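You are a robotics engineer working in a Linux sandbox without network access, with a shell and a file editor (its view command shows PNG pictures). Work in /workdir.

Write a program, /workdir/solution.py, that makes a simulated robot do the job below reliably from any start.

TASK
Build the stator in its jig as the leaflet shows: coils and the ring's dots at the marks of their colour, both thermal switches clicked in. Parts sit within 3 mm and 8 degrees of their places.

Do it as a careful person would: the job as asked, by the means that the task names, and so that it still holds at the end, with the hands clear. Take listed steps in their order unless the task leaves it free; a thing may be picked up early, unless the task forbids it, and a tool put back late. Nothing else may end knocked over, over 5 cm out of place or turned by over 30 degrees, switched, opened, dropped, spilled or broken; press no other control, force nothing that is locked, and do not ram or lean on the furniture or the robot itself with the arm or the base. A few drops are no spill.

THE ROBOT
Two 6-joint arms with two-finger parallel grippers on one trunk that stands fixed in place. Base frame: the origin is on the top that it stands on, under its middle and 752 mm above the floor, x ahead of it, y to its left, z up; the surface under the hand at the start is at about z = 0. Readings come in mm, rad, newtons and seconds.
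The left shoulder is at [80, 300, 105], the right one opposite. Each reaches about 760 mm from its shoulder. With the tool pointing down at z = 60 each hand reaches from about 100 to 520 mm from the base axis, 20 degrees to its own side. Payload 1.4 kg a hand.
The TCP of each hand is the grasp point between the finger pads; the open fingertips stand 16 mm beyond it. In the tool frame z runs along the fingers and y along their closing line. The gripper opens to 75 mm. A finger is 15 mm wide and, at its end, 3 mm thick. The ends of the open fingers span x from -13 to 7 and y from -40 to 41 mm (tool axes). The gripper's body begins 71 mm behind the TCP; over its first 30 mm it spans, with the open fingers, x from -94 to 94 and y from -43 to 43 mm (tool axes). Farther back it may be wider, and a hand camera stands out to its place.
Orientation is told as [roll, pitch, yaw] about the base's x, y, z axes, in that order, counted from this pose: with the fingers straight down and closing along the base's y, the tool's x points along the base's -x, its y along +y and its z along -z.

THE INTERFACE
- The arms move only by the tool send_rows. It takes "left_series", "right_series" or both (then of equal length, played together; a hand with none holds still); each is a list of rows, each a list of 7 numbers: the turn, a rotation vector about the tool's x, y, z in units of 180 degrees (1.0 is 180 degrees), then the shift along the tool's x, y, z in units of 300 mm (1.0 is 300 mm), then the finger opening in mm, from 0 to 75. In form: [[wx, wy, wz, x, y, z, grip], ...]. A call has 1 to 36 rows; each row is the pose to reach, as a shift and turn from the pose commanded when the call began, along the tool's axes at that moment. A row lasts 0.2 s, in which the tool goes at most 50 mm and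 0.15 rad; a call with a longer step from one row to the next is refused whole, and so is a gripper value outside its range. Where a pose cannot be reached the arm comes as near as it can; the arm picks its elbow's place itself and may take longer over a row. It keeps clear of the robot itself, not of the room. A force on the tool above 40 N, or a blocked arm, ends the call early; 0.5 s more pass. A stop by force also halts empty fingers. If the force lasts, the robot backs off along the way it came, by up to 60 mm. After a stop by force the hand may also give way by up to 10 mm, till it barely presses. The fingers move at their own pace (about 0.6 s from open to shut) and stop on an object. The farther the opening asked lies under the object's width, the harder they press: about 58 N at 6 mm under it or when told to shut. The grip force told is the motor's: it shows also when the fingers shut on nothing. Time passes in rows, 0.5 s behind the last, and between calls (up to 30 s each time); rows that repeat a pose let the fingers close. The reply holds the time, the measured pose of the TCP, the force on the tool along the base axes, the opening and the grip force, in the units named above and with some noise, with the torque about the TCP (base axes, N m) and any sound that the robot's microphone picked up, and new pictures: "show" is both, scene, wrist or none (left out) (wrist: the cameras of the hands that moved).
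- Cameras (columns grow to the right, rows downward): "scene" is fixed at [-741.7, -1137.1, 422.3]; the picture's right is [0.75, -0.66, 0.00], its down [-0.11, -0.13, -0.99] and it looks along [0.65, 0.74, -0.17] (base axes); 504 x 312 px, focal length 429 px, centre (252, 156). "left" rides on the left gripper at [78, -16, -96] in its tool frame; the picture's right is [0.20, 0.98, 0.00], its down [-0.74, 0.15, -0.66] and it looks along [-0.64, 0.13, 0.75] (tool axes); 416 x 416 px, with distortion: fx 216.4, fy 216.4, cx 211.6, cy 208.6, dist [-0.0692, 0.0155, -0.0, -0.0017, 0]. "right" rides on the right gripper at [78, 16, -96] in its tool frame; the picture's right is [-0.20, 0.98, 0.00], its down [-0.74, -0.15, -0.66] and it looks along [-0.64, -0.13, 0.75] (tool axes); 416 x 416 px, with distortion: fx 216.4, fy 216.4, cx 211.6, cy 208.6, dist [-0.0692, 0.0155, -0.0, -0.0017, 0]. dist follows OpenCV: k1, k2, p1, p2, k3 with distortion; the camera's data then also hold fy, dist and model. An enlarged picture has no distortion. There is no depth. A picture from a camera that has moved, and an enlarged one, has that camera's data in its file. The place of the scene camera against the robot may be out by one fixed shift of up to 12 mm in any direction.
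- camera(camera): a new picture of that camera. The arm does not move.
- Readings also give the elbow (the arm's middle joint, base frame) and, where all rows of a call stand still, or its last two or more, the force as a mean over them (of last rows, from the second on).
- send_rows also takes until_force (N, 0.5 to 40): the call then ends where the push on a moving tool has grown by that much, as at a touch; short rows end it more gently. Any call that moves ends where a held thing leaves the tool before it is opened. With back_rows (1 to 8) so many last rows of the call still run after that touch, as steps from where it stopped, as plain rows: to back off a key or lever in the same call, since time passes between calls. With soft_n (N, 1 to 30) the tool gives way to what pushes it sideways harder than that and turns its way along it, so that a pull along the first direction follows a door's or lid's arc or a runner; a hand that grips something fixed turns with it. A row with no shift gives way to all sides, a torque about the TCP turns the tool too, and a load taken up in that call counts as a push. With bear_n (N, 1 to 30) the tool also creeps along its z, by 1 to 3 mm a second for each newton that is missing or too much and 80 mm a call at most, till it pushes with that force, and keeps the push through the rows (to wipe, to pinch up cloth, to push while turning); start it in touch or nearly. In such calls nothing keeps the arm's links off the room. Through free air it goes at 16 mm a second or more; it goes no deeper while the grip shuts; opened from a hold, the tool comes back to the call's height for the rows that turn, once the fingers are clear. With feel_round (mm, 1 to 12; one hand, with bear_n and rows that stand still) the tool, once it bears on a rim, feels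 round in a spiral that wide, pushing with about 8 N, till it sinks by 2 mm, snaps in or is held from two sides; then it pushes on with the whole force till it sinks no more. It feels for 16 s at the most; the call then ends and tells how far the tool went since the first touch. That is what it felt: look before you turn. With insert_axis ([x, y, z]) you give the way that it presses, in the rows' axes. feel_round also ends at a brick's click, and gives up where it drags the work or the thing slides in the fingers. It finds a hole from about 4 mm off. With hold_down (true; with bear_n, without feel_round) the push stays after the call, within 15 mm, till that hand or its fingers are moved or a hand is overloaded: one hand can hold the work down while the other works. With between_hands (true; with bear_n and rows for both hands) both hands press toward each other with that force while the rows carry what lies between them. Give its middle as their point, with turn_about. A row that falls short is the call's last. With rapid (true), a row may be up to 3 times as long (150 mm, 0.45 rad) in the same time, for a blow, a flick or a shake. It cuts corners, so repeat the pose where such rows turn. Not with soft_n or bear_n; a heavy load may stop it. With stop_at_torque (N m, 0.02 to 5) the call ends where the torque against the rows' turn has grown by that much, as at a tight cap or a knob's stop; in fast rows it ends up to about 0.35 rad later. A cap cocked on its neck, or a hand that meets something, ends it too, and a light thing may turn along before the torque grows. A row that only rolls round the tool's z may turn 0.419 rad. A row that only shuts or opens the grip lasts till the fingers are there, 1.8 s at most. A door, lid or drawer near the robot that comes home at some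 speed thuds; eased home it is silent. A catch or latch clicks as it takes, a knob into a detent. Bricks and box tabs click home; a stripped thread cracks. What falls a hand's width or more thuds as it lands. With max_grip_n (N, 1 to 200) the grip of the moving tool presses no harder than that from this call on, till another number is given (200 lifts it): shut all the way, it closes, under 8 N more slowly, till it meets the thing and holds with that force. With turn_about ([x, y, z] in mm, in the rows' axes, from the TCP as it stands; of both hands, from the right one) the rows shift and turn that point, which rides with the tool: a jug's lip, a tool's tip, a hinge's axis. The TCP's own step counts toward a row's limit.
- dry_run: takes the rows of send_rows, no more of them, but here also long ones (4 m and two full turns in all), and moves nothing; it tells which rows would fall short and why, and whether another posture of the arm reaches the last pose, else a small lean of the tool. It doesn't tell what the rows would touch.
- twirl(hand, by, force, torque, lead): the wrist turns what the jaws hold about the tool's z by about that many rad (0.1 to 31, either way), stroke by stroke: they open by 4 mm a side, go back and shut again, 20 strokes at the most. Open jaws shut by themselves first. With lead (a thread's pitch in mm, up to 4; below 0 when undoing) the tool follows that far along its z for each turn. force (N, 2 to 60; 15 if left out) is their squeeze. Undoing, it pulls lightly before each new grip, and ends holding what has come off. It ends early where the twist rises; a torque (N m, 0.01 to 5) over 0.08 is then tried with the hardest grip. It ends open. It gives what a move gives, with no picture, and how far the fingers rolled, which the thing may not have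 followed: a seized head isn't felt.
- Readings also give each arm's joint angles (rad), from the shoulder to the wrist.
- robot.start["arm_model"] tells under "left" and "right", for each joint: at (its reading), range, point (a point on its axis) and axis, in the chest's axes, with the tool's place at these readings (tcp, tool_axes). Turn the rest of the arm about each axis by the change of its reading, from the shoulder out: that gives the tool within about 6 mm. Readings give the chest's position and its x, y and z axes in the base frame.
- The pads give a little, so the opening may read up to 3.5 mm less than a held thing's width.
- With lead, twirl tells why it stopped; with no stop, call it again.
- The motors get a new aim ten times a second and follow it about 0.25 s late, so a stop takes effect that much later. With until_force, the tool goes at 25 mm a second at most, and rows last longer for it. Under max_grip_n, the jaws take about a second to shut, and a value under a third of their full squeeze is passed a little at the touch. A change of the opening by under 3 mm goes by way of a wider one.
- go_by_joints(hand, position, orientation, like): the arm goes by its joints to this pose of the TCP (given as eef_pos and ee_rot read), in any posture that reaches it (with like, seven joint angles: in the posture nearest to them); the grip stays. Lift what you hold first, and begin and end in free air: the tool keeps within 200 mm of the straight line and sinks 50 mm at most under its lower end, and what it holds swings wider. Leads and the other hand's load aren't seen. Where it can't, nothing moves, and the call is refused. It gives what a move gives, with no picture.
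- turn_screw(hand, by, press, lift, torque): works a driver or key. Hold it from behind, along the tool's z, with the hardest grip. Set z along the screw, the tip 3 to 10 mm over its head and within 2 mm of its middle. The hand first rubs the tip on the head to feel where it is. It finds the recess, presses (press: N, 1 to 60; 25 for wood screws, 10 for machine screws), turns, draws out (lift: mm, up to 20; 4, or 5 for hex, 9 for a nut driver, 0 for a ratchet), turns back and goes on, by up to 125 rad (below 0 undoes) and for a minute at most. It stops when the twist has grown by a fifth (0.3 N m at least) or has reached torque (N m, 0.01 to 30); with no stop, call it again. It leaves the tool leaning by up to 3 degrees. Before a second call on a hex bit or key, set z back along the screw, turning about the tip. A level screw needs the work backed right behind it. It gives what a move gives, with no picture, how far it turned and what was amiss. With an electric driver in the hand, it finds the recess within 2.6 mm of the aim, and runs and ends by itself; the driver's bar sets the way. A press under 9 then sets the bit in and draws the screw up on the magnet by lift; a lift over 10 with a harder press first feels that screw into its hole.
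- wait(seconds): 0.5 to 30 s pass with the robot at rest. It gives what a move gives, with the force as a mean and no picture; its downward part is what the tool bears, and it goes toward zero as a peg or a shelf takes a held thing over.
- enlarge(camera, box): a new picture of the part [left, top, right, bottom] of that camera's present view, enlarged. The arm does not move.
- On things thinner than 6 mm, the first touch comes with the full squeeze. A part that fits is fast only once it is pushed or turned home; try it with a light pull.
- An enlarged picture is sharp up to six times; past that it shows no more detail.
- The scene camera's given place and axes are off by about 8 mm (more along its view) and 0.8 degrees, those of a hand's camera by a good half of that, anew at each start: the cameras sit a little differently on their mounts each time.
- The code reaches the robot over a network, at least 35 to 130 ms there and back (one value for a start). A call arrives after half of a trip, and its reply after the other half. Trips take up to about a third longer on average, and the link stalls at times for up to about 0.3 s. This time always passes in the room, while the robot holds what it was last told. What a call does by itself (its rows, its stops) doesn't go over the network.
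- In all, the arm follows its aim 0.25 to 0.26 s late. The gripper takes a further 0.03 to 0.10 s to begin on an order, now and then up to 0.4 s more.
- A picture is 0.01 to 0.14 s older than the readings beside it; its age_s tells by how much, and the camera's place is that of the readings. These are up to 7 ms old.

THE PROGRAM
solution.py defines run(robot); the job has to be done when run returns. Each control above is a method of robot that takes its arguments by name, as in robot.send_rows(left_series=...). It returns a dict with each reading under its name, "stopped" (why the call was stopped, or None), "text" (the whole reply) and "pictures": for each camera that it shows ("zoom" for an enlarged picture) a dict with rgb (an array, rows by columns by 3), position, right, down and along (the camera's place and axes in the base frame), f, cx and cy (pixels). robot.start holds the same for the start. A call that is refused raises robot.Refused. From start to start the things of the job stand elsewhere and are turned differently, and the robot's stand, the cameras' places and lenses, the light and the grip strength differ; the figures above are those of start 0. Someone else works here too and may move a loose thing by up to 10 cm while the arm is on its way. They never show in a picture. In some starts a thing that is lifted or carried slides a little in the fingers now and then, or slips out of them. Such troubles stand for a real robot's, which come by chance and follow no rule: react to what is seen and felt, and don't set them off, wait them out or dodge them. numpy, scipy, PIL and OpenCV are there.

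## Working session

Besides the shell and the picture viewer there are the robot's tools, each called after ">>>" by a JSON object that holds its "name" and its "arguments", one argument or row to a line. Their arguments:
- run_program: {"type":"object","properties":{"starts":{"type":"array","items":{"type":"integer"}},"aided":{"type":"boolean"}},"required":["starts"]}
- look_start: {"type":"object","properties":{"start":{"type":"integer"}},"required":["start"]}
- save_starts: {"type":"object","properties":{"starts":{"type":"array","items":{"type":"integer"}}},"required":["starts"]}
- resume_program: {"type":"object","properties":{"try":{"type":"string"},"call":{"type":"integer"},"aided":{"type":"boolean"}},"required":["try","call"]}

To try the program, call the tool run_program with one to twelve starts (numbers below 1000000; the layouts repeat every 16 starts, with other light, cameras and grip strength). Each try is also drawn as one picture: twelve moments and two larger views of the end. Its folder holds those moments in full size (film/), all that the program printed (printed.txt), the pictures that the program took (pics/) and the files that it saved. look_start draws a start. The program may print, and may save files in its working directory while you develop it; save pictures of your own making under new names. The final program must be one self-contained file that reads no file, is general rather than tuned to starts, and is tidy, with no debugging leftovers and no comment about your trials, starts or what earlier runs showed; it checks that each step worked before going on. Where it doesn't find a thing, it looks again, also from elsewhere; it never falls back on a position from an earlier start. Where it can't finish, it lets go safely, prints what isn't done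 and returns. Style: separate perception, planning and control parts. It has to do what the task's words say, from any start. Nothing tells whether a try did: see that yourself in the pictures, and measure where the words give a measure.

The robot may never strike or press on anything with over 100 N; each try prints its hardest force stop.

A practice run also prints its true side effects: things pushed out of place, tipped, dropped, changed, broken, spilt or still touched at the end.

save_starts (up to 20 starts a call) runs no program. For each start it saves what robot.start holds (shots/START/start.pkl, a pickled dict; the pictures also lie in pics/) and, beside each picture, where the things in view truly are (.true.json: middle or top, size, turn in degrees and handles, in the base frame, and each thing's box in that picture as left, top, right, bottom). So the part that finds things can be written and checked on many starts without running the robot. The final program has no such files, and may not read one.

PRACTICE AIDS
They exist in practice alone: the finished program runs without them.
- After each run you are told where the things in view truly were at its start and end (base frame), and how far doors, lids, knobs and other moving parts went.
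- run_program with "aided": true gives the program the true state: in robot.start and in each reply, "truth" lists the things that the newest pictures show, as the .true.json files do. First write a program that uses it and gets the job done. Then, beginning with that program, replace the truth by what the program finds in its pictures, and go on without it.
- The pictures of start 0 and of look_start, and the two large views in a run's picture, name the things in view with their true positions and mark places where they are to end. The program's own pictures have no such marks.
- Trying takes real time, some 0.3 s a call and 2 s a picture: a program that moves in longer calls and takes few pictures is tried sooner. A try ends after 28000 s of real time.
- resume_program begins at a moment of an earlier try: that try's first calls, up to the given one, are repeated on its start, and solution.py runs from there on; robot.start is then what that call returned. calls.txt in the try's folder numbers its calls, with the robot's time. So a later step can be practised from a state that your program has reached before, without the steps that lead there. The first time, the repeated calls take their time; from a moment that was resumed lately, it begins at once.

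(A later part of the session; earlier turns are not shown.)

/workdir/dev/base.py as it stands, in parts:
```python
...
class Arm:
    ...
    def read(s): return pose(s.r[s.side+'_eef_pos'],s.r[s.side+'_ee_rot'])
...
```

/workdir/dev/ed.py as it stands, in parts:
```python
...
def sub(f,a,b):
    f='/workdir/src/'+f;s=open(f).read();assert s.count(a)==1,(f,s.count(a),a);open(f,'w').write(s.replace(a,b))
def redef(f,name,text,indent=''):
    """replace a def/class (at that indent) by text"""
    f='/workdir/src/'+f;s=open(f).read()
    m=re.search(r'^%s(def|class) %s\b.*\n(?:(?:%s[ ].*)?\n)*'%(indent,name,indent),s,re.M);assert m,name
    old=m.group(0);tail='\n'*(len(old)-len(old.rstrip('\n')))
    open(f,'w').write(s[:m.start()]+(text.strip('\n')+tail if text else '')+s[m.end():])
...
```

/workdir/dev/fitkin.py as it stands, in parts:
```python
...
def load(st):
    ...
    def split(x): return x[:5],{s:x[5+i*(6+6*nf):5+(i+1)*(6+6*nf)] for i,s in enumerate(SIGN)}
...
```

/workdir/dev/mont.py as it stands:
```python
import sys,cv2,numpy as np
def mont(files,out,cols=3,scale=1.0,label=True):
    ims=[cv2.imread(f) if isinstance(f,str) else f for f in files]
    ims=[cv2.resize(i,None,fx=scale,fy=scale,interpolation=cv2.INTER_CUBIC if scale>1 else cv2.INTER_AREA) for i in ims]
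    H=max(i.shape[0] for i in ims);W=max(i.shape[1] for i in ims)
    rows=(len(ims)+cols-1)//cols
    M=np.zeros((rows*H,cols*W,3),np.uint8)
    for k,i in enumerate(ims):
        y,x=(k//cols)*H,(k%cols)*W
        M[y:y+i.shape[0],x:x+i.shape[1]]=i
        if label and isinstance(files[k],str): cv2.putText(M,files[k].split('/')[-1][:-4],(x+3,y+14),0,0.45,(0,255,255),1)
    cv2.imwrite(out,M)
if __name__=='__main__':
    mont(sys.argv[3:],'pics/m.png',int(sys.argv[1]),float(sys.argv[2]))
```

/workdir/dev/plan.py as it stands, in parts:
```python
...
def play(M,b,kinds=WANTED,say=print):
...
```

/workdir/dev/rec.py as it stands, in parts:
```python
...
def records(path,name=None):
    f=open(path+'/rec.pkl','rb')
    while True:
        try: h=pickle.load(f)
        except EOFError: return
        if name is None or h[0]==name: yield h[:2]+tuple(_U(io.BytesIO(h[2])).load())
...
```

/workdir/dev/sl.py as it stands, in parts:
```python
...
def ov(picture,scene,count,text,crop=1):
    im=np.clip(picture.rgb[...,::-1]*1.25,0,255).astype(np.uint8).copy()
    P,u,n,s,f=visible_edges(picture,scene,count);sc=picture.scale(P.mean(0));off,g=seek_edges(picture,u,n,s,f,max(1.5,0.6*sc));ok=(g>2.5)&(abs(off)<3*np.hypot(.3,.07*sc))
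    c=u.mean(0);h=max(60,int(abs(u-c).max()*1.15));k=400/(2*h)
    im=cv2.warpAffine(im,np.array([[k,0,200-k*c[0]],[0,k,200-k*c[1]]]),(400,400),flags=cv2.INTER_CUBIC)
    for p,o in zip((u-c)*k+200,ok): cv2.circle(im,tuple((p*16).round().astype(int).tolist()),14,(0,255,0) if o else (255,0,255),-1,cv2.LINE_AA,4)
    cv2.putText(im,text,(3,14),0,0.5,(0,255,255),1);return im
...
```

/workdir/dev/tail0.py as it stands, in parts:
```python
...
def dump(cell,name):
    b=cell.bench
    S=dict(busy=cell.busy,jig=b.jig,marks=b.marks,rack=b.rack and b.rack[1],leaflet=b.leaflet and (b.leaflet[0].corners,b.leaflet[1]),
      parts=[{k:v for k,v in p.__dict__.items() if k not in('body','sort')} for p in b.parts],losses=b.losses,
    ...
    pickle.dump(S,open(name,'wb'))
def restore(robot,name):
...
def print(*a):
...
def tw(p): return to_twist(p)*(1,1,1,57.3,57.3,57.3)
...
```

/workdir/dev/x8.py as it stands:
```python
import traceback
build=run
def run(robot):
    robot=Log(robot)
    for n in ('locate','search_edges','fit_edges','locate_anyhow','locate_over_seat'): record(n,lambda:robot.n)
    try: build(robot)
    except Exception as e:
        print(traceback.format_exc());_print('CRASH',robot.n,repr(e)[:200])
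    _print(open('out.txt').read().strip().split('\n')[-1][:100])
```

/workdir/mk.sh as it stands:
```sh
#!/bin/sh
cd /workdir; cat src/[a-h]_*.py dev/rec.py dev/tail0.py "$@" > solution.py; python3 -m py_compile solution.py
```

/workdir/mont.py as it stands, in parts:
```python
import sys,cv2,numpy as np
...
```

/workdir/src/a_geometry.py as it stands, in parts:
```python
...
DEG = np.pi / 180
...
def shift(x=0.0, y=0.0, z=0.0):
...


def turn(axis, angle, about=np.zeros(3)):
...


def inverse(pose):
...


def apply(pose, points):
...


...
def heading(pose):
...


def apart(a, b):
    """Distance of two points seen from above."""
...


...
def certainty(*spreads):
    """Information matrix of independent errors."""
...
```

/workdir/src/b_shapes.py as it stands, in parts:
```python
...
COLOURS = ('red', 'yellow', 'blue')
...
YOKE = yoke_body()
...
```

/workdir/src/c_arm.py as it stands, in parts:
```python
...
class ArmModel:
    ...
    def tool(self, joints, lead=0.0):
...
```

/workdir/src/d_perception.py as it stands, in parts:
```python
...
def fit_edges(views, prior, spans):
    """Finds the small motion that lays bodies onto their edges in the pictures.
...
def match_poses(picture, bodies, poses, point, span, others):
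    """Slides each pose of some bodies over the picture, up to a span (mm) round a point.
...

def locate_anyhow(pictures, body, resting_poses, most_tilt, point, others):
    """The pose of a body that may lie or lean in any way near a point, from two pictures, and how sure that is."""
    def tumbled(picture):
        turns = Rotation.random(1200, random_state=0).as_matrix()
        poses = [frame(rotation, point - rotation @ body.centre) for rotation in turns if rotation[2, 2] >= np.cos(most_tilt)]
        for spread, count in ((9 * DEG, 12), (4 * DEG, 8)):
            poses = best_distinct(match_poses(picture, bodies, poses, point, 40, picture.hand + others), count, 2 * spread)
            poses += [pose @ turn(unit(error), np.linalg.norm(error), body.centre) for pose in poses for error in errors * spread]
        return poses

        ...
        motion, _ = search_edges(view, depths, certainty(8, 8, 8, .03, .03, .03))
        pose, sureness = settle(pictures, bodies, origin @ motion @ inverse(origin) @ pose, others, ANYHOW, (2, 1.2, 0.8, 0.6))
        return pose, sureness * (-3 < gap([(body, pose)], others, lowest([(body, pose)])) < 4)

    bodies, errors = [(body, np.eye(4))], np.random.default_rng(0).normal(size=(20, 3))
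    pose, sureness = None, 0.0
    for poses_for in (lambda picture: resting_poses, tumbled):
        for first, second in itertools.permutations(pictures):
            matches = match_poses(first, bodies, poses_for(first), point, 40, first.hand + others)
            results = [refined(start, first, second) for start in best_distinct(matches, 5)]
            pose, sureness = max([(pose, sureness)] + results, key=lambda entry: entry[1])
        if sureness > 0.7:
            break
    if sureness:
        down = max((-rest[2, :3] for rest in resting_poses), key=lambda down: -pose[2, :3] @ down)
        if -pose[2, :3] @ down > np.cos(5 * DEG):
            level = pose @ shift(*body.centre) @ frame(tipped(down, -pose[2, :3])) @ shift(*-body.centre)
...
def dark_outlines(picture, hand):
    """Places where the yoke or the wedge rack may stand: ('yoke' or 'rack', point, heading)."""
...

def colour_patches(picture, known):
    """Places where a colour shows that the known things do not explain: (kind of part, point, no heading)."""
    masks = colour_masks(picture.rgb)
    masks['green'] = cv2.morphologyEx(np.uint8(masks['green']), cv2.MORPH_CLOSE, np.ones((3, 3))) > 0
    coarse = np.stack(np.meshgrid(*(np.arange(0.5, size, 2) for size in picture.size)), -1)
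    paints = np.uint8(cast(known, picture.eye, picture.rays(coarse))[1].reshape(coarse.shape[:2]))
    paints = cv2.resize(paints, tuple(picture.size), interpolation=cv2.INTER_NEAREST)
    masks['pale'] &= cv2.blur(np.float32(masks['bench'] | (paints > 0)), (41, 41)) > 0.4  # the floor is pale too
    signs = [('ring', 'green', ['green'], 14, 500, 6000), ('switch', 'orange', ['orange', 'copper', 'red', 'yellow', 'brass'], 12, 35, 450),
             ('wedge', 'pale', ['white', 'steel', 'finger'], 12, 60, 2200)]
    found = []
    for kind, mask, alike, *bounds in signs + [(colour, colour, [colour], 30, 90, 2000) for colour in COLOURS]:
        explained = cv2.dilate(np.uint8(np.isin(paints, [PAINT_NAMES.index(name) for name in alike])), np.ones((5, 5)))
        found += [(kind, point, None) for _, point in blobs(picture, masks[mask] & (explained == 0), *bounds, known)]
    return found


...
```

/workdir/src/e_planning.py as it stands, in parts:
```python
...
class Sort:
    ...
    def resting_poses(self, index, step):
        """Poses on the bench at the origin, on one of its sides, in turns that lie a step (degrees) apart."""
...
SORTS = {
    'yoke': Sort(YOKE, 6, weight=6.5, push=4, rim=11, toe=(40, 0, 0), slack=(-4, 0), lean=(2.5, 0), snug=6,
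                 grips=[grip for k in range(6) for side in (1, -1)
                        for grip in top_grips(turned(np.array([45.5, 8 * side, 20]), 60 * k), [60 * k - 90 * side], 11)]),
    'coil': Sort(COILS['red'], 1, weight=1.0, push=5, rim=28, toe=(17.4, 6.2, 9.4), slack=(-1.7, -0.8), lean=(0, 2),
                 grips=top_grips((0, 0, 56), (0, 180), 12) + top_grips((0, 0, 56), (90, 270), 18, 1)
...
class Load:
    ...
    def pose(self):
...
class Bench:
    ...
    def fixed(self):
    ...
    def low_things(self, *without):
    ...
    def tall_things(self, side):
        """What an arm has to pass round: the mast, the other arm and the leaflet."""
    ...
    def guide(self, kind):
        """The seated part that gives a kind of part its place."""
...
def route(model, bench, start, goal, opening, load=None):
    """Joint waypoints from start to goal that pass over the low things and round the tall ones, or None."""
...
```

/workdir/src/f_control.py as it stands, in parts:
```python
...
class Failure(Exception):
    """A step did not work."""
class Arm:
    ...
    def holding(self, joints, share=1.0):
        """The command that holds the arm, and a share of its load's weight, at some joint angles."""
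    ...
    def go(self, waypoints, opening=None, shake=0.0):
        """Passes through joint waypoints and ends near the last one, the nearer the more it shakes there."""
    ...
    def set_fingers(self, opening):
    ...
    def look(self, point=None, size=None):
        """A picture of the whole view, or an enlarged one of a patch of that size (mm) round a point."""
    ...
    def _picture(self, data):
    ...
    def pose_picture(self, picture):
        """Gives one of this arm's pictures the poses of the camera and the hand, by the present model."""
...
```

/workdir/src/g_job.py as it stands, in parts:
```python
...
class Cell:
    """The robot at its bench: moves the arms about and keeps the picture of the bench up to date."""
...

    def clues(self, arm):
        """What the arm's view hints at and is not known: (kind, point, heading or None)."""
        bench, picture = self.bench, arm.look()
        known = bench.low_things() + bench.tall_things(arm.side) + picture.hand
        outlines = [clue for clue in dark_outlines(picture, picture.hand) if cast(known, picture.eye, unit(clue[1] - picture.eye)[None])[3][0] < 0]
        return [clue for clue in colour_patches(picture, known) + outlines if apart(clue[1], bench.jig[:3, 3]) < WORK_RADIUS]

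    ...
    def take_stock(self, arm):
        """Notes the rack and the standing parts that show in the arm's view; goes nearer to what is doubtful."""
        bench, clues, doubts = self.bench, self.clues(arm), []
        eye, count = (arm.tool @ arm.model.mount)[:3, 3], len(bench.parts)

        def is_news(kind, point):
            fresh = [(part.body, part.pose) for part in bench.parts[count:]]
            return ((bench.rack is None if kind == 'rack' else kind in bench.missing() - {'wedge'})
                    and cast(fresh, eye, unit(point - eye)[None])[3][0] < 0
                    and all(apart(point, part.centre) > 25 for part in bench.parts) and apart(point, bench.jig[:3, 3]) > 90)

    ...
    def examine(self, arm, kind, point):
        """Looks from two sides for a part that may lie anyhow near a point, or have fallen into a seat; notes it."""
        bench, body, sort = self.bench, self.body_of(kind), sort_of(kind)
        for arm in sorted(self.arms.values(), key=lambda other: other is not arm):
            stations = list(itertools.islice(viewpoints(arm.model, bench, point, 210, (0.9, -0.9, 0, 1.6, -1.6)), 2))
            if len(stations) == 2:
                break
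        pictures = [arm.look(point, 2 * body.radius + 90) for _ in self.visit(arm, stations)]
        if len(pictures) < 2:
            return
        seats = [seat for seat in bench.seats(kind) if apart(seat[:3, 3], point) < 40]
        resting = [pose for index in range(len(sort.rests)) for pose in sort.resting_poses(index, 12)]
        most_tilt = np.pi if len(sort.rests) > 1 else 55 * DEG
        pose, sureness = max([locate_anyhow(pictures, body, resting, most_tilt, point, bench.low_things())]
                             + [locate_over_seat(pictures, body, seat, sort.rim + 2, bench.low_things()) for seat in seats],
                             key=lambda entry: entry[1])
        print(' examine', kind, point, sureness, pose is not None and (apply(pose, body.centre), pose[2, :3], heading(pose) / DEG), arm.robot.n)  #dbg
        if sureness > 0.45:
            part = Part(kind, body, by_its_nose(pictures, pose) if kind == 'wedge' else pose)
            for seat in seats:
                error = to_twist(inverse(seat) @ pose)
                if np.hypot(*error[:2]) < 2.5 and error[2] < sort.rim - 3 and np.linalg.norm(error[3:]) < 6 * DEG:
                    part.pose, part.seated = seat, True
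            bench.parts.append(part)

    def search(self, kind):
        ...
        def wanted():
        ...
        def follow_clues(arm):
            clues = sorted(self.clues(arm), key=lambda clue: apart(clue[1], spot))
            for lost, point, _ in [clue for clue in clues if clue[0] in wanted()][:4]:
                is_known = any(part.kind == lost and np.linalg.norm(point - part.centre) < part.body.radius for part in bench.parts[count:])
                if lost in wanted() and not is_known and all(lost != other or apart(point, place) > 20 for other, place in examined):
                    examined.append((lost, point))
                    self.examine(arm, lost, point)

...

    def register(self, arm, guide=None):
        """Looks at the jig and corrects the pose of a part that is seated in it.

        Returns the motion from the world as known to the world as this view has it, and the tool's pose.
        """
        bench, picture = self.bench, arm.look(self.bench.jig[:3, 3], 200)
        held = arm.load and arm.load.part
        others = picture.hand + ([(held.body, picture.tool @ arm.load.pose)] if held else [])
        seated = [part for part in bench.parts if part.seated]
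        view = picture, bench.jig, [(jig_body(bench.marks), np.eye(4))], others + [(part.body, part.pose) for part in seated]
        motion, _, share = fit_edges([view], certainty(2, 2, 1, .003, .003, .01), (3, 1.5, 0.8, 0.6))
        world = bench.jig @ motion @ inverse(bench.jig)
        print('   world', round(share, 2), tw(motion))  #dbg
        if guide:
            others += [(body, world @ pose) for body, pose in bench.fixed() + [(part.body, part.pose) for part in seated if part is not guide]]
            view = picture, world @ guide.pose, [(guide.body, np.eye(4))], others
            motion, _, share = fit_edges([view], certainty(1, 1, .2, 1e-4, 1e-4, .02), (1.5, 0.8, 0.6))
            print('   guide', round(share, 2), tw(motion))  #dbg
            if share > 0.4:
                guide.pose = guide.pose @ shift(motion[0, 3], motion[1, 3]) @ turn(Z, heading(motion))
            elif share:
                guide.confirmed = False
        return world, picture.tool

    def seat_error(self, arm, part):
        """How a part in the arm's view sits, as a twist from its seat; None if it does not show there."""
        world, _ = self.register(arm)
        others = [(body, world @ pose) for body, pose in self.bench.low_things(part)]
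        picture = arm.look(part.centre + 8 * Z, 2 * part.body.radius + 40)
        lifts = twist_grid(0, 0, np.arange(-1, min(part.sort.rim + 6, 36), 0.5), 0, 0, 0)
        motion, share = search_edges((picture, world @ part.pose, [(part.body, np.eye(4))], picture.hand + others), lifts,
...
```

```bash
cd /workdir && grep -n -E "^   (guide|world)|^==|^[a-z]+:" runs/040_start14/out.txt | cut -c1-110 | tail -100 | awk '{printf "%s\n",$0}' | sed -e 's/  */ /g' | paste -sd' ' | sed -e 's/ \([0-9]*:==\)/\n\1/g' | sed -e 's/[0-9]*: world/ W/g; s/[0-9]*: guide/ G/g' | cut -c1-900
```

```text
 W 0.97 [ 0.14 0.18 0.1 0.05 -0.02 0.09]
195:== blue right 1.77 True 0 [ 144.25 -117.72 31.35] [ 0.18 0. -0.98] 12 295  W 0.98 [ 0.11 -0.52 0.28 -0.03 -0.02 -0.06]  G 0.75 [-0.04 0.18 -0.29 -0. -0. 0.12]  W 1.0 [ 1.01 -1.46 0.4 -0.05 -0.02 0.08]  G 0.81 [-0.05 -0.02 -0.25 0. 0. 0.07]  W 1.0 [-0.52 -0.41 0.35 -0.05 -0.03 -0.09]
216:== wedge right 4.93 True 0 [ 586. -222.05 32.55] [-0.5 -0. -0.86] 4.6 320  W 0.99 [ 0.08 -0.49 0.33 -0.05 0.01 -0.05]  G 0.88 [ 0. -0.08 0.04 -0. 0. 0.12]  W 0.99 [ 0.97 -1.13 0.08 -0.05 0.01 0.1 ]  G 0.84 [ 0.07 0.16 -0.13 -0. 0. -0.05]  W 1.0 [ 1.72 -1.49 -0.04 -0.04 -0.02 0.19]
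239:== wedge right 5.01 True 0 [ 611.99 -246.96 32.62] [-0.5 -0. -0.86] 4.6 347  W 0.99 [-0.52 -0.07 0.26 0.02 0.03 -0.08]  G 0.68 [-0.04 -0.09 -0.23 0. 0. -0.1 ]  W 1.0 [-0.88 0.26 0.25 0.04 0.05 -0.1 ]  G 0.68 [-0.04 -0.01 -0.17 0. 0. 0.01]  W 1.0 [ 0.12 -0.6 0.36 0. 0.03 -0.03]
262:== wedge right 7.46 True 0 [ 637.98 -271.87 32.7 ] [-0.64 -0. -0.76] 4.6 374  W 1.0 [ 0.33 -0.33 0.24 -0.01 0. 0.03]  G 0.79 [ 0.43 -0.31 -0.14 -0. 0. -0.07]  W 0.0 [0. 0. 0. 0. 0. 0.]  G 0.87 [ 0.83 0.32 -0.03 0. 0. 1.07]  W 0.0 [0. 0. 0. 0. 0. 0.]  G 0.83 [-0.24 0.79 -0.36 -0. -0. -0.88]  W 0.0 [0. 0. 0. 0. 0. 0.]
304:== wedge right 13.86 True 20 [ 663.97 -296.78 32.77] [-0.71 0. -0.71] 24.2 417  W 1.0 [-0.35 0.04 0.38 0.05 0.16 -0.18]  G 0.8 [-0.28 -1.22 -0.34 0. 0. 0.13]  W 1.0 [-0.3 -0.33 0.31 0.04 0.08 -0.11]  G 0.8 [-0.14 0.11 -0.3 0. 0. -0.06]  W 1.0 [-0.5 -0.29 -0.11 0.01 0.03 -0.05]  G 0.72 [ 0.03 0.04 -0.19 0. 0. -0.1 ]  W 1.0 [-0.46 -0.26 0.37 -0. 0.01 -0.03]  G 0.85 [-0.11 0.06 -0.28 -0. 0. 0.03]  W 1.0 [-1.37 0.06 0.22 0.04 0.07 -0.21]  G 0.8 [-0.01 -0.11 -0.26 0. 0. -0.07]  W 1.0 [-0.63 -0.06 0.15 0.06 0.16 -0.21]
350:== wedge right 15.01 True 20 [ 689.95 -321.7 32.84] [-0.77 0. -0.64] 24.2 459  W 0.0 [0. 0. 0. 0. 0. 0.]  G 0.8 [ 0.4 0.45 -0.16 -0. 0. 0.35]  W 0.0 [0. 0. 0. 0. 0. 0.]  G 0.81 [-0.31 0.91 -0.33 -0. -0. 0.01]  W 1.0 [-0.59 -1.01 0. 0.01 0.01 -0.17]
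372:== wedge right 16.97 True 20 [ 715.94 -346.61 32.91] [-0.85 0. -0.53] 24.2 485  W 0.0 [0. 0. 0. 0. 0. 0.]  G 0.77 [ 0.32 -0.53 -0.23 -0. 0. -0.25]  W 0.0 [0. 0. 0. 0. 0. 0.]  G 0.76 [ 0.75 -0.75 -0.11 -0. -0. -0.36]  W 0.0 [0. 0. 0. 0. 0. 0.]  G 0.48 [ 0.87 -0.01 -0.55 -0. 0. 0.54]  W 0.0 [0. 0. 0. 0. 0. 0.]  G 0.84 [-0.98 -0.62 -0.32 0. 0. 0.41]  W 0.0 [0. 0. 0. 0. 0. 0.]  G 0.84 [-0.25 0.67 -0.16 0. 0. 0.21]  W 0.0 [0. 0. 0. 0. 0. 0.]  G 0.49 [-1.17 1.3 -0.44 0. -0. -2.13]  W 0.0 [0. 0. 0. 0. 0. 0.]  G 0.66 [-0.07 0.83 -0.53 0. 0. -1.49]  W 0.0 [0. 0. 0. 0. 0. 0.]  G 0.49 [ 0.12 0.37 -0.34 -0. -0. 0.53]  W 0.0 [0. 0. 0. 0. 0. 0.]  G 0.67 [ 1.79 0.85 -0.59 -0. -0. 0.88]  W 0.0 [0. 0. 0. 0. 0. 0.]  G 0.56 [ 0.81 -1.49 0.78 -0. -0. -0.82]  W 0.0 [0. 0. 0. 0. 0. 0.]  G 0.67 [ 3.14 -2.42 -0.1 -0. 0. -0.93]  W 0.0 [0. 0. 0. 0. 0. 0.]  G 0.51 [ 0.61 -0.59 -0.23 -0. 0. 0.18]  W 0.0 [0. 0. 
```

```bash
cd /workdir && python3 - <<'E'
exec(open('/workdir/dev/sl.py').read())
ims=[]
for name,n,a,k,r in records('/workdir/runs/040_start14','fit_edges'):
    picture,origin,movers,others=a[0][0]
    if n>380 and movers[0][0] is YOKE and len(ims)<12 and n not in range(417,459):
        ims.append(ov(picture,[(b,origin@r[0]@p) for b,p in movers]+others,len(movers),'%d %.2f'%(n,r[-1])) if len(ims)%2 else np.clip(picture.rgb[:400,:400,::-1]*1.2,0,255).astype(np.uint8))
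        print(n,r[-1],picture.eye,picture.pose[:3,2])
mont(ims,'/workdir/pics/m.png',4,1)
E
```

```text
390 0.7914798206278028 [ 341.88 -206.77  160.81] [ 0.77  0.61 -0.17]
393 0.8735632183908045 [ 345.04 -201.23  145.85] [ 0.78  0.61 -0.12]
397 0.8312101910828026 [ 348.97 -201.29  116.7 ] [ 0.78  0.62 -0.09]
472 0.795417348608838 [ 400.61 -287.23  135.02] [0.37 0.93 0.01]
475 0.8097731239092496 [ 401.59 -287.84  145.03] [ 0.36  0.93 -0.02]
499 0.773809523809524 [ 294.82 -204.4   111.46] [0.97 0.13 0.18]
502 0.7577639751552796 [ 301.2  -201.55   76.  ] [0.92 0.11 0.38]
504 0.48299319727891155 [ 300.3  -200.19   74.72] [0.92 0.11 0.38]
515 0.8350168350168351 [ 307.93 -202.76   71.95] [0.91 0.11 0.41]
525 0.8403908794788274 [ 300.92 -204.13   81.58] [0.92 0.12 0.37]
528 0.4906542056074766 [ 310.25 -205.28   49.28] [0.81 0.12 0.58]
530 0.6588628762541805 [ 306.44 -199.68   47.59] [0.81 0.08 0.58]
```

View /workdir/pics/m.png

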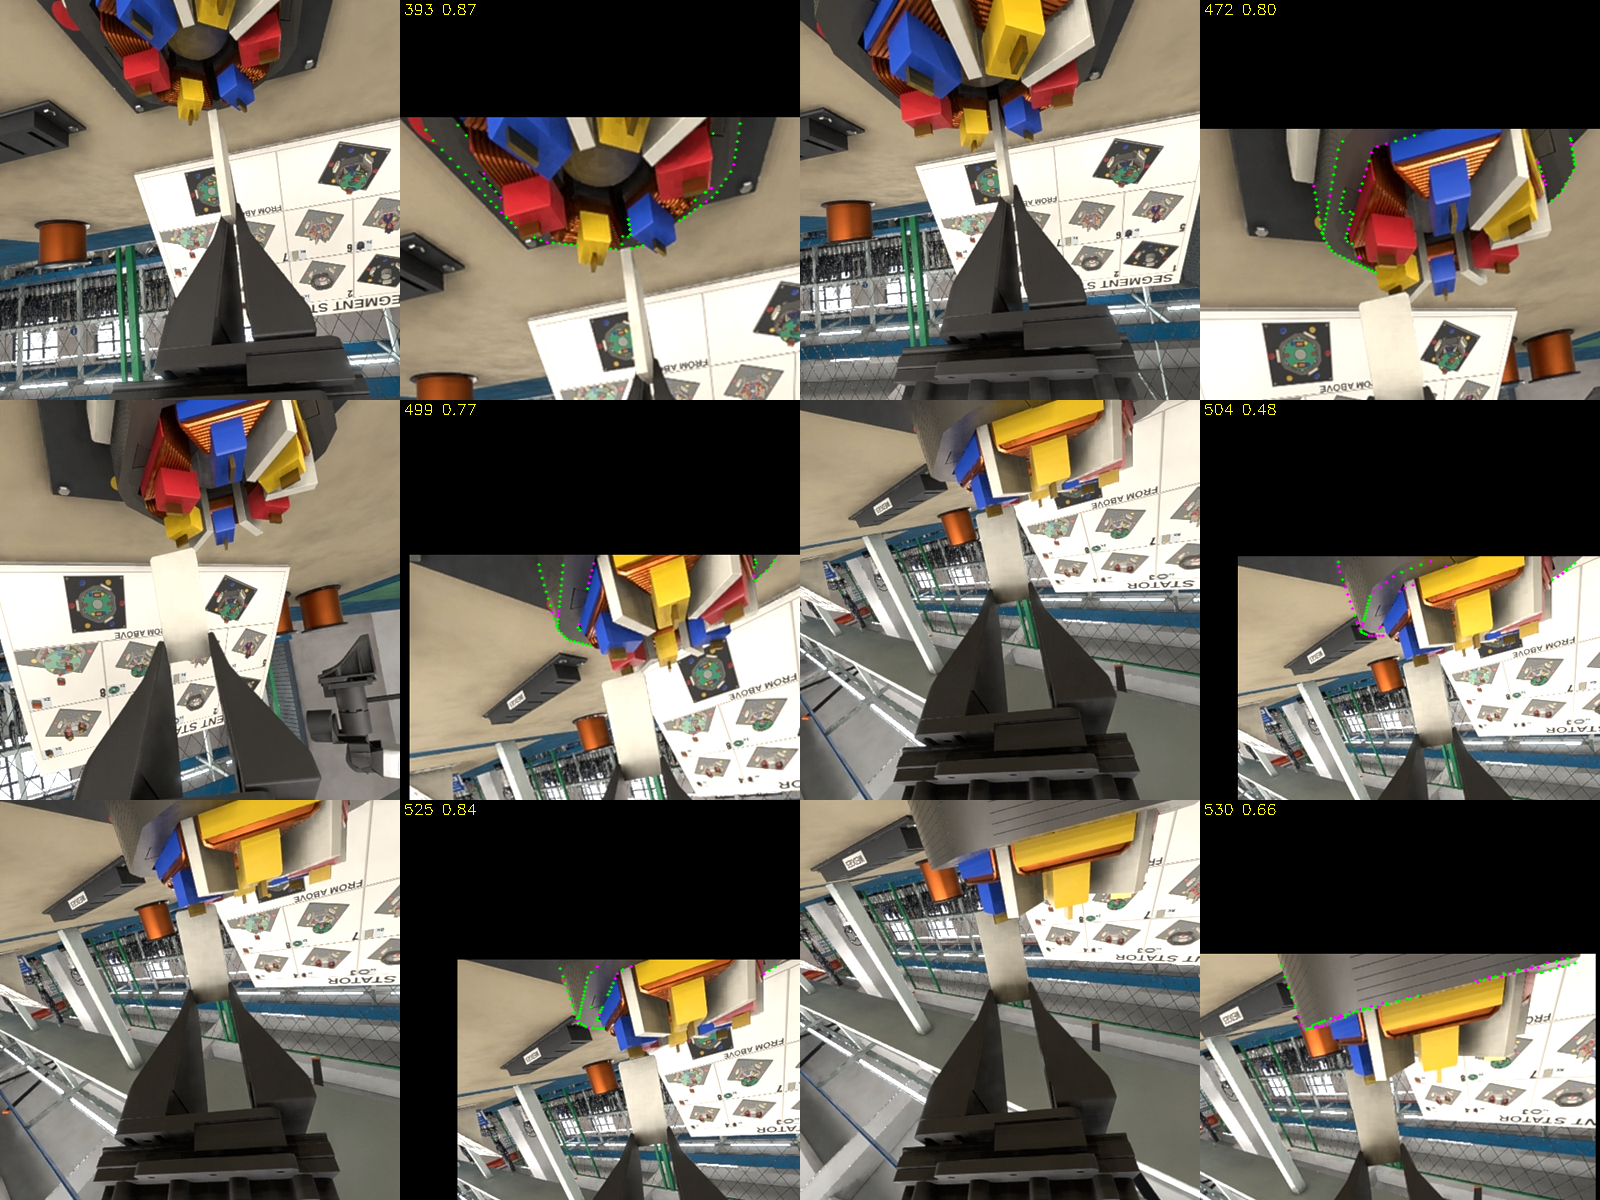

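```bash
cd /workdir && cat dev/do.py 2>/dev/null | head -5; cat > dev/do.py <<'E'
exec(open('/workdir/dev/ed.py').read())
redef('g_job.py','register','''
    def register(self, arm, guide=None):
        """Looks at the jig and corrects the pose of a part that is seated in it.

        Returns the motion from the world as known to the world as this view has it, and the tool's pose.
        """
        def fit(movers, others):
            view = picture, bench.jig, [(body, inverse(bench.jig) @ pose) for body, pose in movers], hand + others
            motion, _, share = fit_edges([view], certainty(2, 2, 1, .003, .003, .01), (3, 1.5, 0.8, 0.6))
            print('   world', round(share, 2), tw(motion))  #dbg
            return bench.jig @ motion @ inverse(bench.jig) if share > 0.5 else None

        bench, picture = self.bench, arm.look(self.bench.jig[:3, 3], 200)
        hand = picture.hand + ([(arm.load.part.body, picture.tool @ arm.load.pose)] if arm.load else [])
        jig, seated = bench.fixed()[:1], [(part.body, part.pose) for part in bench.parts if part.seated]
        world = fit(jig, seated)
        if world is None:  # from low down no mark shows: go by what is seated
            world = fit(seated, jig) if seated else None
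            return np.eye(4) if world is None else world, picture.tool
        if guide:
            others = hand + [(body, world @ pose) for body, pose in bench.low_things(guide)]
            view = picture, world @ guide.pose, [(guide.body, np.eye(4))], others
            motion, _, share = fit_edges([view], certainty(1, 1, .2, 1e-4, 1e-4, .02), (1.5, 0.8, 0.6))
            print('   guide', round(share, 2), tw(motion))  #dbg
            if share > 0.55:
                guide.pose = guide.pose @ shift(motion[0, 3], motion[1, 3]) @ turn(Z, heading(motion))
            elif 0 < share < 0.4:
                guide.confirmed = False
        return world, picture.tool
''','    ')
sub('g_job.py','for body, pose in bench.low_things(guide)]','for body, pose in bench.low_things(guide, arm.load.part)]')
sub('d_perception.py','''def colour_patches(picture, known):
    """Places where a colour shows that the known things do not explain: (kind of part, point, no heading)."""''','''def colour_patches(picture, known, kinds):
    """Places where the colour of some kinds of part shows and the known things do not explain it: (kind, point, no heading)."""''')
sub('d_perception.py','''             ('wedge', 'pale', ['white', 'steel', 'finger'], 12, 60, 2200)]
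    found = []
    for kind, mask, alike, *bounds in signs + [(colour, colour, [colour], 30, 90, 2000) for colour in COLOURS]:
''','''             ('wedge', 'pale', ['white', 'steel', 'finger'], 12, 60, 2200),
             ('yoke', 'dark', ['plate', 'iron', 'steel', 'finger', 'black'], 24, 100, 9000)]
    signs, found = signs + [(colour, colour, [colour], 30, 90, 2000) for colour in COLOURS], []
    for kind, mask, alike, *bounds in (sign for sign in signs if sign[0] in kinds):
''')
sub('g_job.py','''    def clues(self, arm):
        """What the arm's view hints at and is not known: (kind, point, heading or None)."""''','''    def clues(self, arm, kinds):
        """What the arm's view hints at, by dark outlines and by the colours of some kinds: (kind, point, heading or None)."""''')
sub('g_job.py','colour_patches(picture, known) + outlines if','outlines + colour_patches(picture, known, kinds) if')
sub('g_job.py','bench, clues, doubts = self.bench, self.clues(arm), []',"bench, clues, doubts = self.bench, self.clues(arm, {*COLOURS, 'ring', 'switch'}), []")
sub('g_job.py','clues = sorted(self.clues(arm), key','clues = sorted(self.clues(arm, wanted()), key')
sub('d_perception.py','match_poses(picture, bodies, poses, point, 40, picture.hand + others), count','match_poses(picture, bodies, poses, point, span, picture.hand + others), count')
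sub('d_perception.py','poses_for(first), point, 40, first','poses_for(first), point, span, first')
sub('d_perception.py','def locate_anyhow(pictures, body, resting_poses, most_tilt, point, others):','def locate_anyhow(pictures, body, resting_poses, most_tilt, point, span, others):')
sub('g_job.py','''        pictures = [arm.look(point, 2 * body.radius + 90) for _''','''        span = max(40, body.radius)
        pictures = [arm.look(point, 2 * (body.radius + span) + 10) for _''')
sub('g_job.py','most_tilt, point, bench.low_things())]','most_tilt, point, span, bench.low_things())]')
E
python3 dev/do.py && cat > dev/t6.py <<'E'
exec(open('/workdir/dev/sl.py').read())
R='/workdir/runs/040_start9/'
cell=restore(None,R+'state127.pkl' if os.path.exists(R+'state127.pkl') else glob.glob(R+'state12*.pkl')[0]);b=cell.bench
print([p.kind for p in b.parts],b.losses)
def pic(name,side):
    d=json.load(open(R+'pics/'+name+'.json'));d=d.get('camera',d);d={k:(np.array(v) if isinstance(v,list) else v) for k,v in d.items()};d['rgb']=cv2.imread(R+'pics/'+name+'.png')[...,::-1]
    a=cell.arms[side];a.reply[side+'_width']=75;d.setdefault('f',d.get('fx'))
    p=a._picture(d);p.lead=0*p.lead;return a.pose_picture(p)
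P={n:pic(n,n.split('_')[1]) for n in ('155_left','162_left','164_left','167_right','170_right','172_right')}
for n,p in P.items():
    known=b.low_things()+b.tall_things(n.split('_')[1])+p.hand
    print(n,[c[1].round() for c in colour_patches(p,known,{'yoke'})],[c[1].round() for c in dark_outlines(p,p.hand) if c[0]=='yoke'])
sort=SORTS['yoke'];ims=[]
for pair in (('155_left','162_left'),('164_left','162_left'),('167_right','172_right')):
    ps=[P[n] for n in pair];p=ps[0]
    pt=min((c[1] for c in colour_patches(p,b.low_things()+p.hand,{'yoke'})),key=lambda q:apart(q,b.losses[-1][1]))
    t=time.time();pose,s=locate_anyhow(ps,YOKE,sort.resting_poses(0,12),55*DEG,pt,YOKE.radius,b.low_things())
    print(pair,pt,s,pose is not None and (apply(pose,YOKE.centre),pose[2,:3]),time.time()-t)
    if pose is not None: ims+=[ov(p,[(YOKE,pose)]+b.low_things()+p.hand,1,'%.2f'%s) for p in ps]
mont(ims,'/workdir/pics/m.png',4,1)
E
ls runs/040_start9/*.pkl; python3 dev/t6.py
```

```text
exec(open('/workdir/dev/ed.py').read())
redef('g_job.py','hold_view','','    ')
redef('g_job.py','note_hold','','    ')
redef('g_job.py','check_hold','''
    def check_hold(self, arm, may_have_turned=False):
runs/040_start9/arrivals.pkl
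runs/040_start9/rec.pkl
runs/040_start9/state109.pkl
runs/040_start9/state127.pkl
runs/040_start9/state196.pkl
runs/040_start9/state265.pkl
runs/040_start9/state334.pkl
runs/040_start9/state97.pkl
['ring', 'switch', 'switch', 'wedge', 'wedge', 'wedge', 'wedge', 'wedge', 'wedge', 'red', 'blue', 'yellow', 'red', 'yellow', 'blue', 'yoke'] []
155_left [array([390.,  29.,  24.]), array([ 205., -216.,   24.]), array([365., -28.,  38.]), array([ 324., -105.,   32.]), array([497.,  -4.,  24.]), array([513., -69.,  47.])] []
162_left [array([377.,  36.,  24.]), array([365., -38.,  33.]), array([428., -18.,  24.]), array([488., -41.,  24.]), array([507., -99.,  58.])] []
164_left [array([397.,  33.,  24.]), array([376., -15.,  39.]), array([521., -76.,  59.]), array([334., -98.,  33.]), array([  88., -241.,   24.])] []
167_right [array([280.,  97.,  24.]), array([370., -41.,  36.]), array([416.,  15.,  24.]), array([499., -32.,  24.]), array([ 727., -230.,   24.])] []
170_right [array([ 488., -123.,   24.]), array([516., -98.,  49.]), array([216., -27.,  24.]), array([287., -47.,  35.]), array([374., -46.,  37.]), array([378.,  32.,  24.]), array([ 85., 234.,  24.]), array([538., -41.,  99.]), array([776.,  64.,  24.])] []
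172_right [array([384.,  35.,  24.]), array([549., 101.,  55.])] []Traceback (most recent call last):
  File "/workdir/dev/t6.py", line 16, in <module>
    pt=min((c[1] for c in colour_patches(p,b.low_things()+p.hand,{'yoke'})),key=lambda q:apart(q,b.losses[-1][1]))
  File "/workdir/dev/t6.py", line 16, in <lambda>
    pt=min((c[1] for c in colour_patches(p,b.low_things()+p.hand,{'yoke'})),key=lambda q:apart(q,b.losses[-1][1]))
                                                                                                 ~~~~~~~~^^^^
IndexError: list index out of range
```

```bash
cd /workdir && sed -i "s/^cell=restore.*/cell=restore(None,R+'state196.pkl');b=cell.bench/; /^for n,p in P.items/,+2d" dev/t6.py && python3 dev/t6.py
```

```text
['ring', 'switch', 'switch', 'wedge', 'wedge', 'wedge', 'wedge', 'wedge', 'wedge', 'red', 'blue', 'yellow', 'red', 'yellow', 'blue'] [('yoke', array([333.53, -78.64, 120.15]))]
('155_left', '162_left') [ 324.16 -105.27   32.31] 0.0 False 9.295170545578003
('164_left', '162_left') [334.15 -98.45  33.44] 0.0 False 11.327541589736938
('167_right', '172_right') [369.54 -40.92  35.68] 0.44166052566936875 (array([378.45,   2.68,  40.78]), array([-0.43,  0.22,  0.87])) 14.554481267929077
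```

View /workdir/pics/m.png

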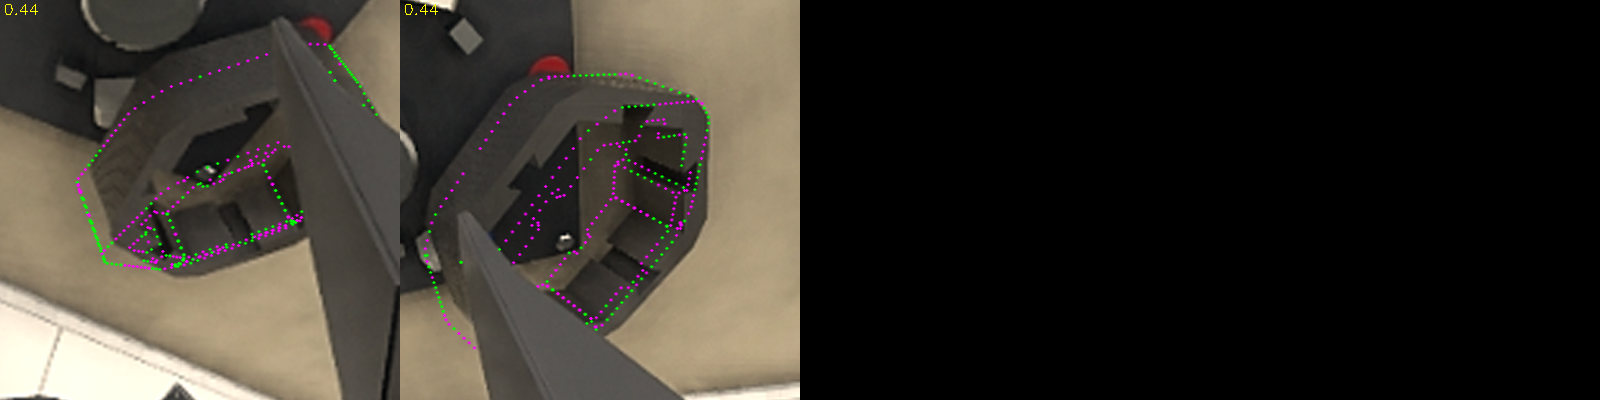

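```bash
cd /workdir && sed -i "s/\['plate', 'iron', 'steel', 'finger', 'black'\], 24, 100, 9000/['plate', 'iron', 'steel', 'finger', 'black', 'white'], 24, 50, 9000/" src/d_perception.py && python3 - <<'E'
s=open('/workdir/dev/t6.py').read()
s=s.replace("(('155_left','162_left'),('164_left','162_left'),('167_right','172_right'))","(('155_left','162_left'),('164_left','162_left'),('164_left','155_left'),('167_right','172_right'))")
s=s.replace("    t=time.time()","    print([c[1].round() for c in colour_patches(p,b.low_things()+p.hand+b.tall_things('left'),{'yoke'})])\n    t=time.time()")
open('/workdir/dev/t6.py','w').write(s)
E
python3 dev/t6.py
```

```text
['ring', 'switch', 'switch', 'wedge', 'wedge', 'wedge', 'wedge', 'wedge', 'wedge', 'red', 'blue', 'yellow', 'red', 'yellow', 'blue'] [('yoke', array([333.53, -78.64, 120.15]))]
[array([390.,  29.,  24.]), array([ 205., -216.,   24.])]
('155_left', '162_left') [389.8   28.63  24.  ] 0.845910623946037 (array([381.89,   7.91,  28.5 ]), array([ 0.3 , -0.01,  0.95])) 13.466259956359863
[array([397.,  33.,  24.]), array([224.,   7.,  24.]), array([  88., -241.,   24.]), array([ 197., -203.,   24.]), array([ 157., -239.,   28.])]
('164_left', '162_left') [396.92  32.55  24.  ] 0.7611086669599647 (array([383.37,   8.91,  27.67]), array([ 0.15, -0.26,  0.95])) 12.831982374191284
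[array([397.,  33.,  24.]), array([224.,   7.,  24.]), array([  88., -241.,   24.]), array([ 197., -203.,   24.]), array([ 157., -239.,   28.])]
('164_left', '155_left') [396.92  32.55  24.  ] 0.6976148235757934 (array([383.18,   8.09,  26.77]), array([0.14, 0.26, 0.95])) 11.360379934310913
[array([212., -20.,  24.]), array([280.,  97.,  24.]), array([416.,  15.,  24.])]
('167_right', '172_right') [415.88  14.57  24.  ] 0.7385654885654886 (array([382.63,   8.59,  28.07]), array([-0.14, -0.29,  0.95])) 1.8201525211334229
```

View /workdir/pics/m.png

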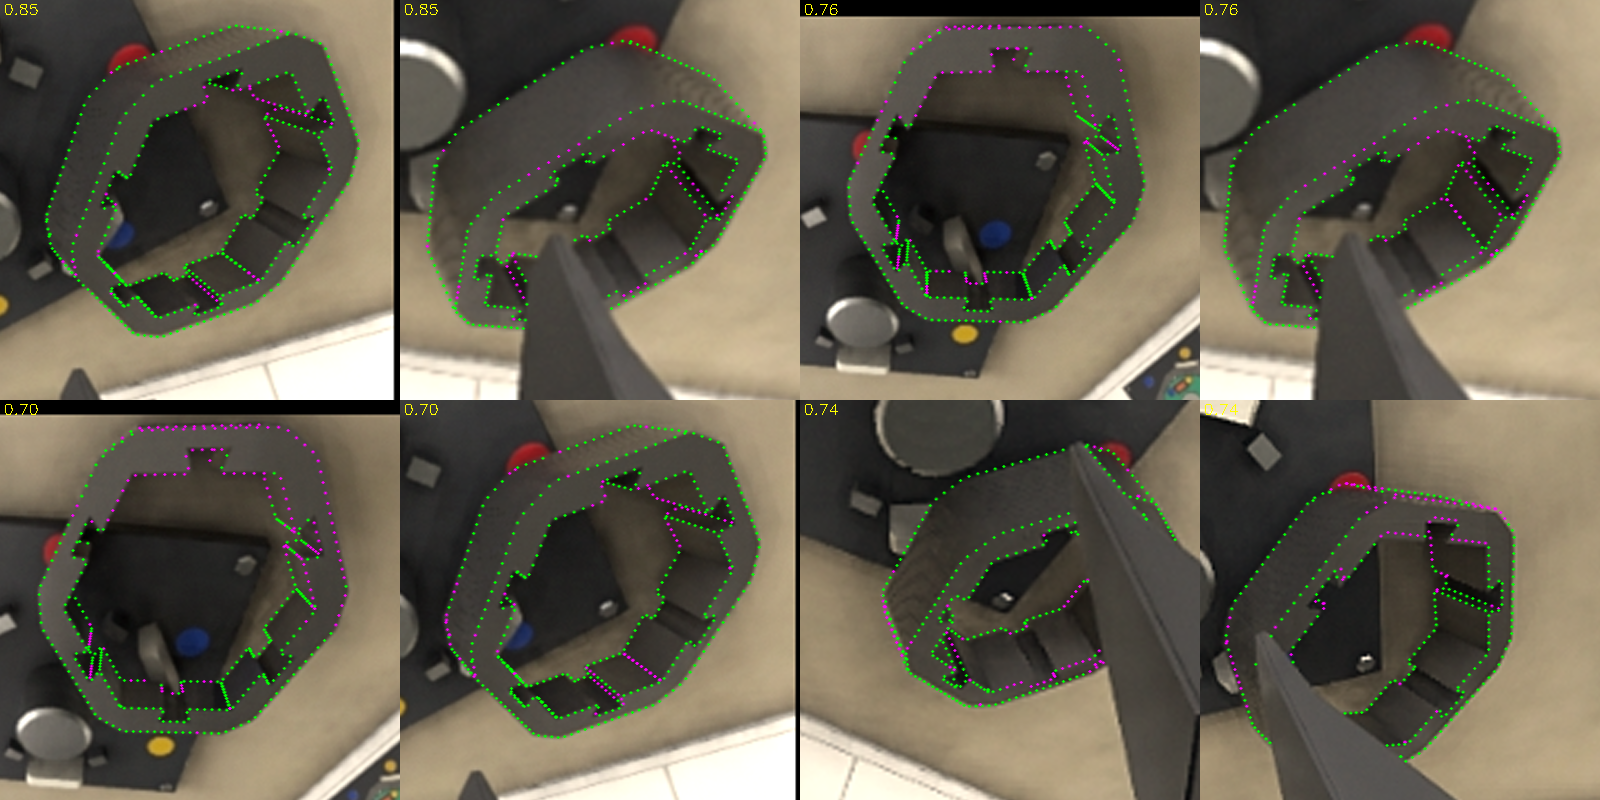

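```bash
cd /workdir && cat > dev/x13.py <<'E'
# own test drops: the fingers are opened at a random row of a carry
START=int(os.getcwd().split('start')[-1]);_rng=np.random.default_rng(START+1000*SEED);_done={}
_follow=Cell._follow_route
def _follow_route(self,arm,goal,opening=None,shake=0.0):
    load=arm.load
    if load and START in DROPS and _done.get(load.part.kind,0)<DROPS[START].get(load.part.kind,0) and not getattr(load.part,'was_dropped',0):
        waypoints=route(arm.model,self.bench,arm.joints,goal,arm.width,load)
        if waypoints is not None:
            _done[load.part.kind]=_done.get(load.part.kind,0)+1;load.part.was_dropped=1
            W=np.array([arm.joints]+waypoints);P=np.vstack([np.linspace(a,b,int(abs(a-b).max()/0.05)+2)[1:] for a,b in zip(W,W[1:])])
            k=int(len(P)*min(1,_rng.uniform(*SPAN)));k=max(k,1)
            arm.go(list(P[:k]));arm.load=None
            print('OWN DROP',load.part.kind,k,len(P),apply(arm.tool@load.pose,load.part.body.centre))
            arm.play([arm.holding(j) for j in list(P[k:k+3])+[P[min(k+2,len(P)-1)]]],load.grip.width+14);arm.set_fingers(0);arm.load=load
            if arm.is_empty: raise Failure('own drop')
    _follow(self,arm,goal,opening,shake)
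Cell._follow_route=_follow_route
_M=MISHAP
def MISHAP(cell,kind,f):
    if 'own drop' in str(f): dump(cell,'state%d.pkl'%cell.arms['left'].robot.n)
    else: _M(cell,kind,f)
E
cat > dev/cfg.py <<'E'
SEED=0;SPAN=(0.2,1.15)
DROPS={11:dict(yoke=1,red=1,yellow=1,wedge=1,switch=1),12:dict(blue=1,wedge=2,ring=1,switch=1)}
E
./mk.sh dev/cfg.py dev/x13.py dev/x8.py && timeout 500 python3 dev/plan.py "[14]"
```

```text
14 yoke r0.5[0,0] | red r1.3[0,0] r2.9[20,20] | yellow r1.2[10,10] | blue r1.1[0,0] r1.8[10,10] | wedge r4.9[30,30] r5.0[30,30] r13.8[45,45 L20](6s) r14.9[50,50 L20](6s) r16.2[55,55 L20](9s) r17.0[58,58 L20](7s) | ring r0.8[0,0] | switch r1.0[0,0] r1.6[0,0]
```

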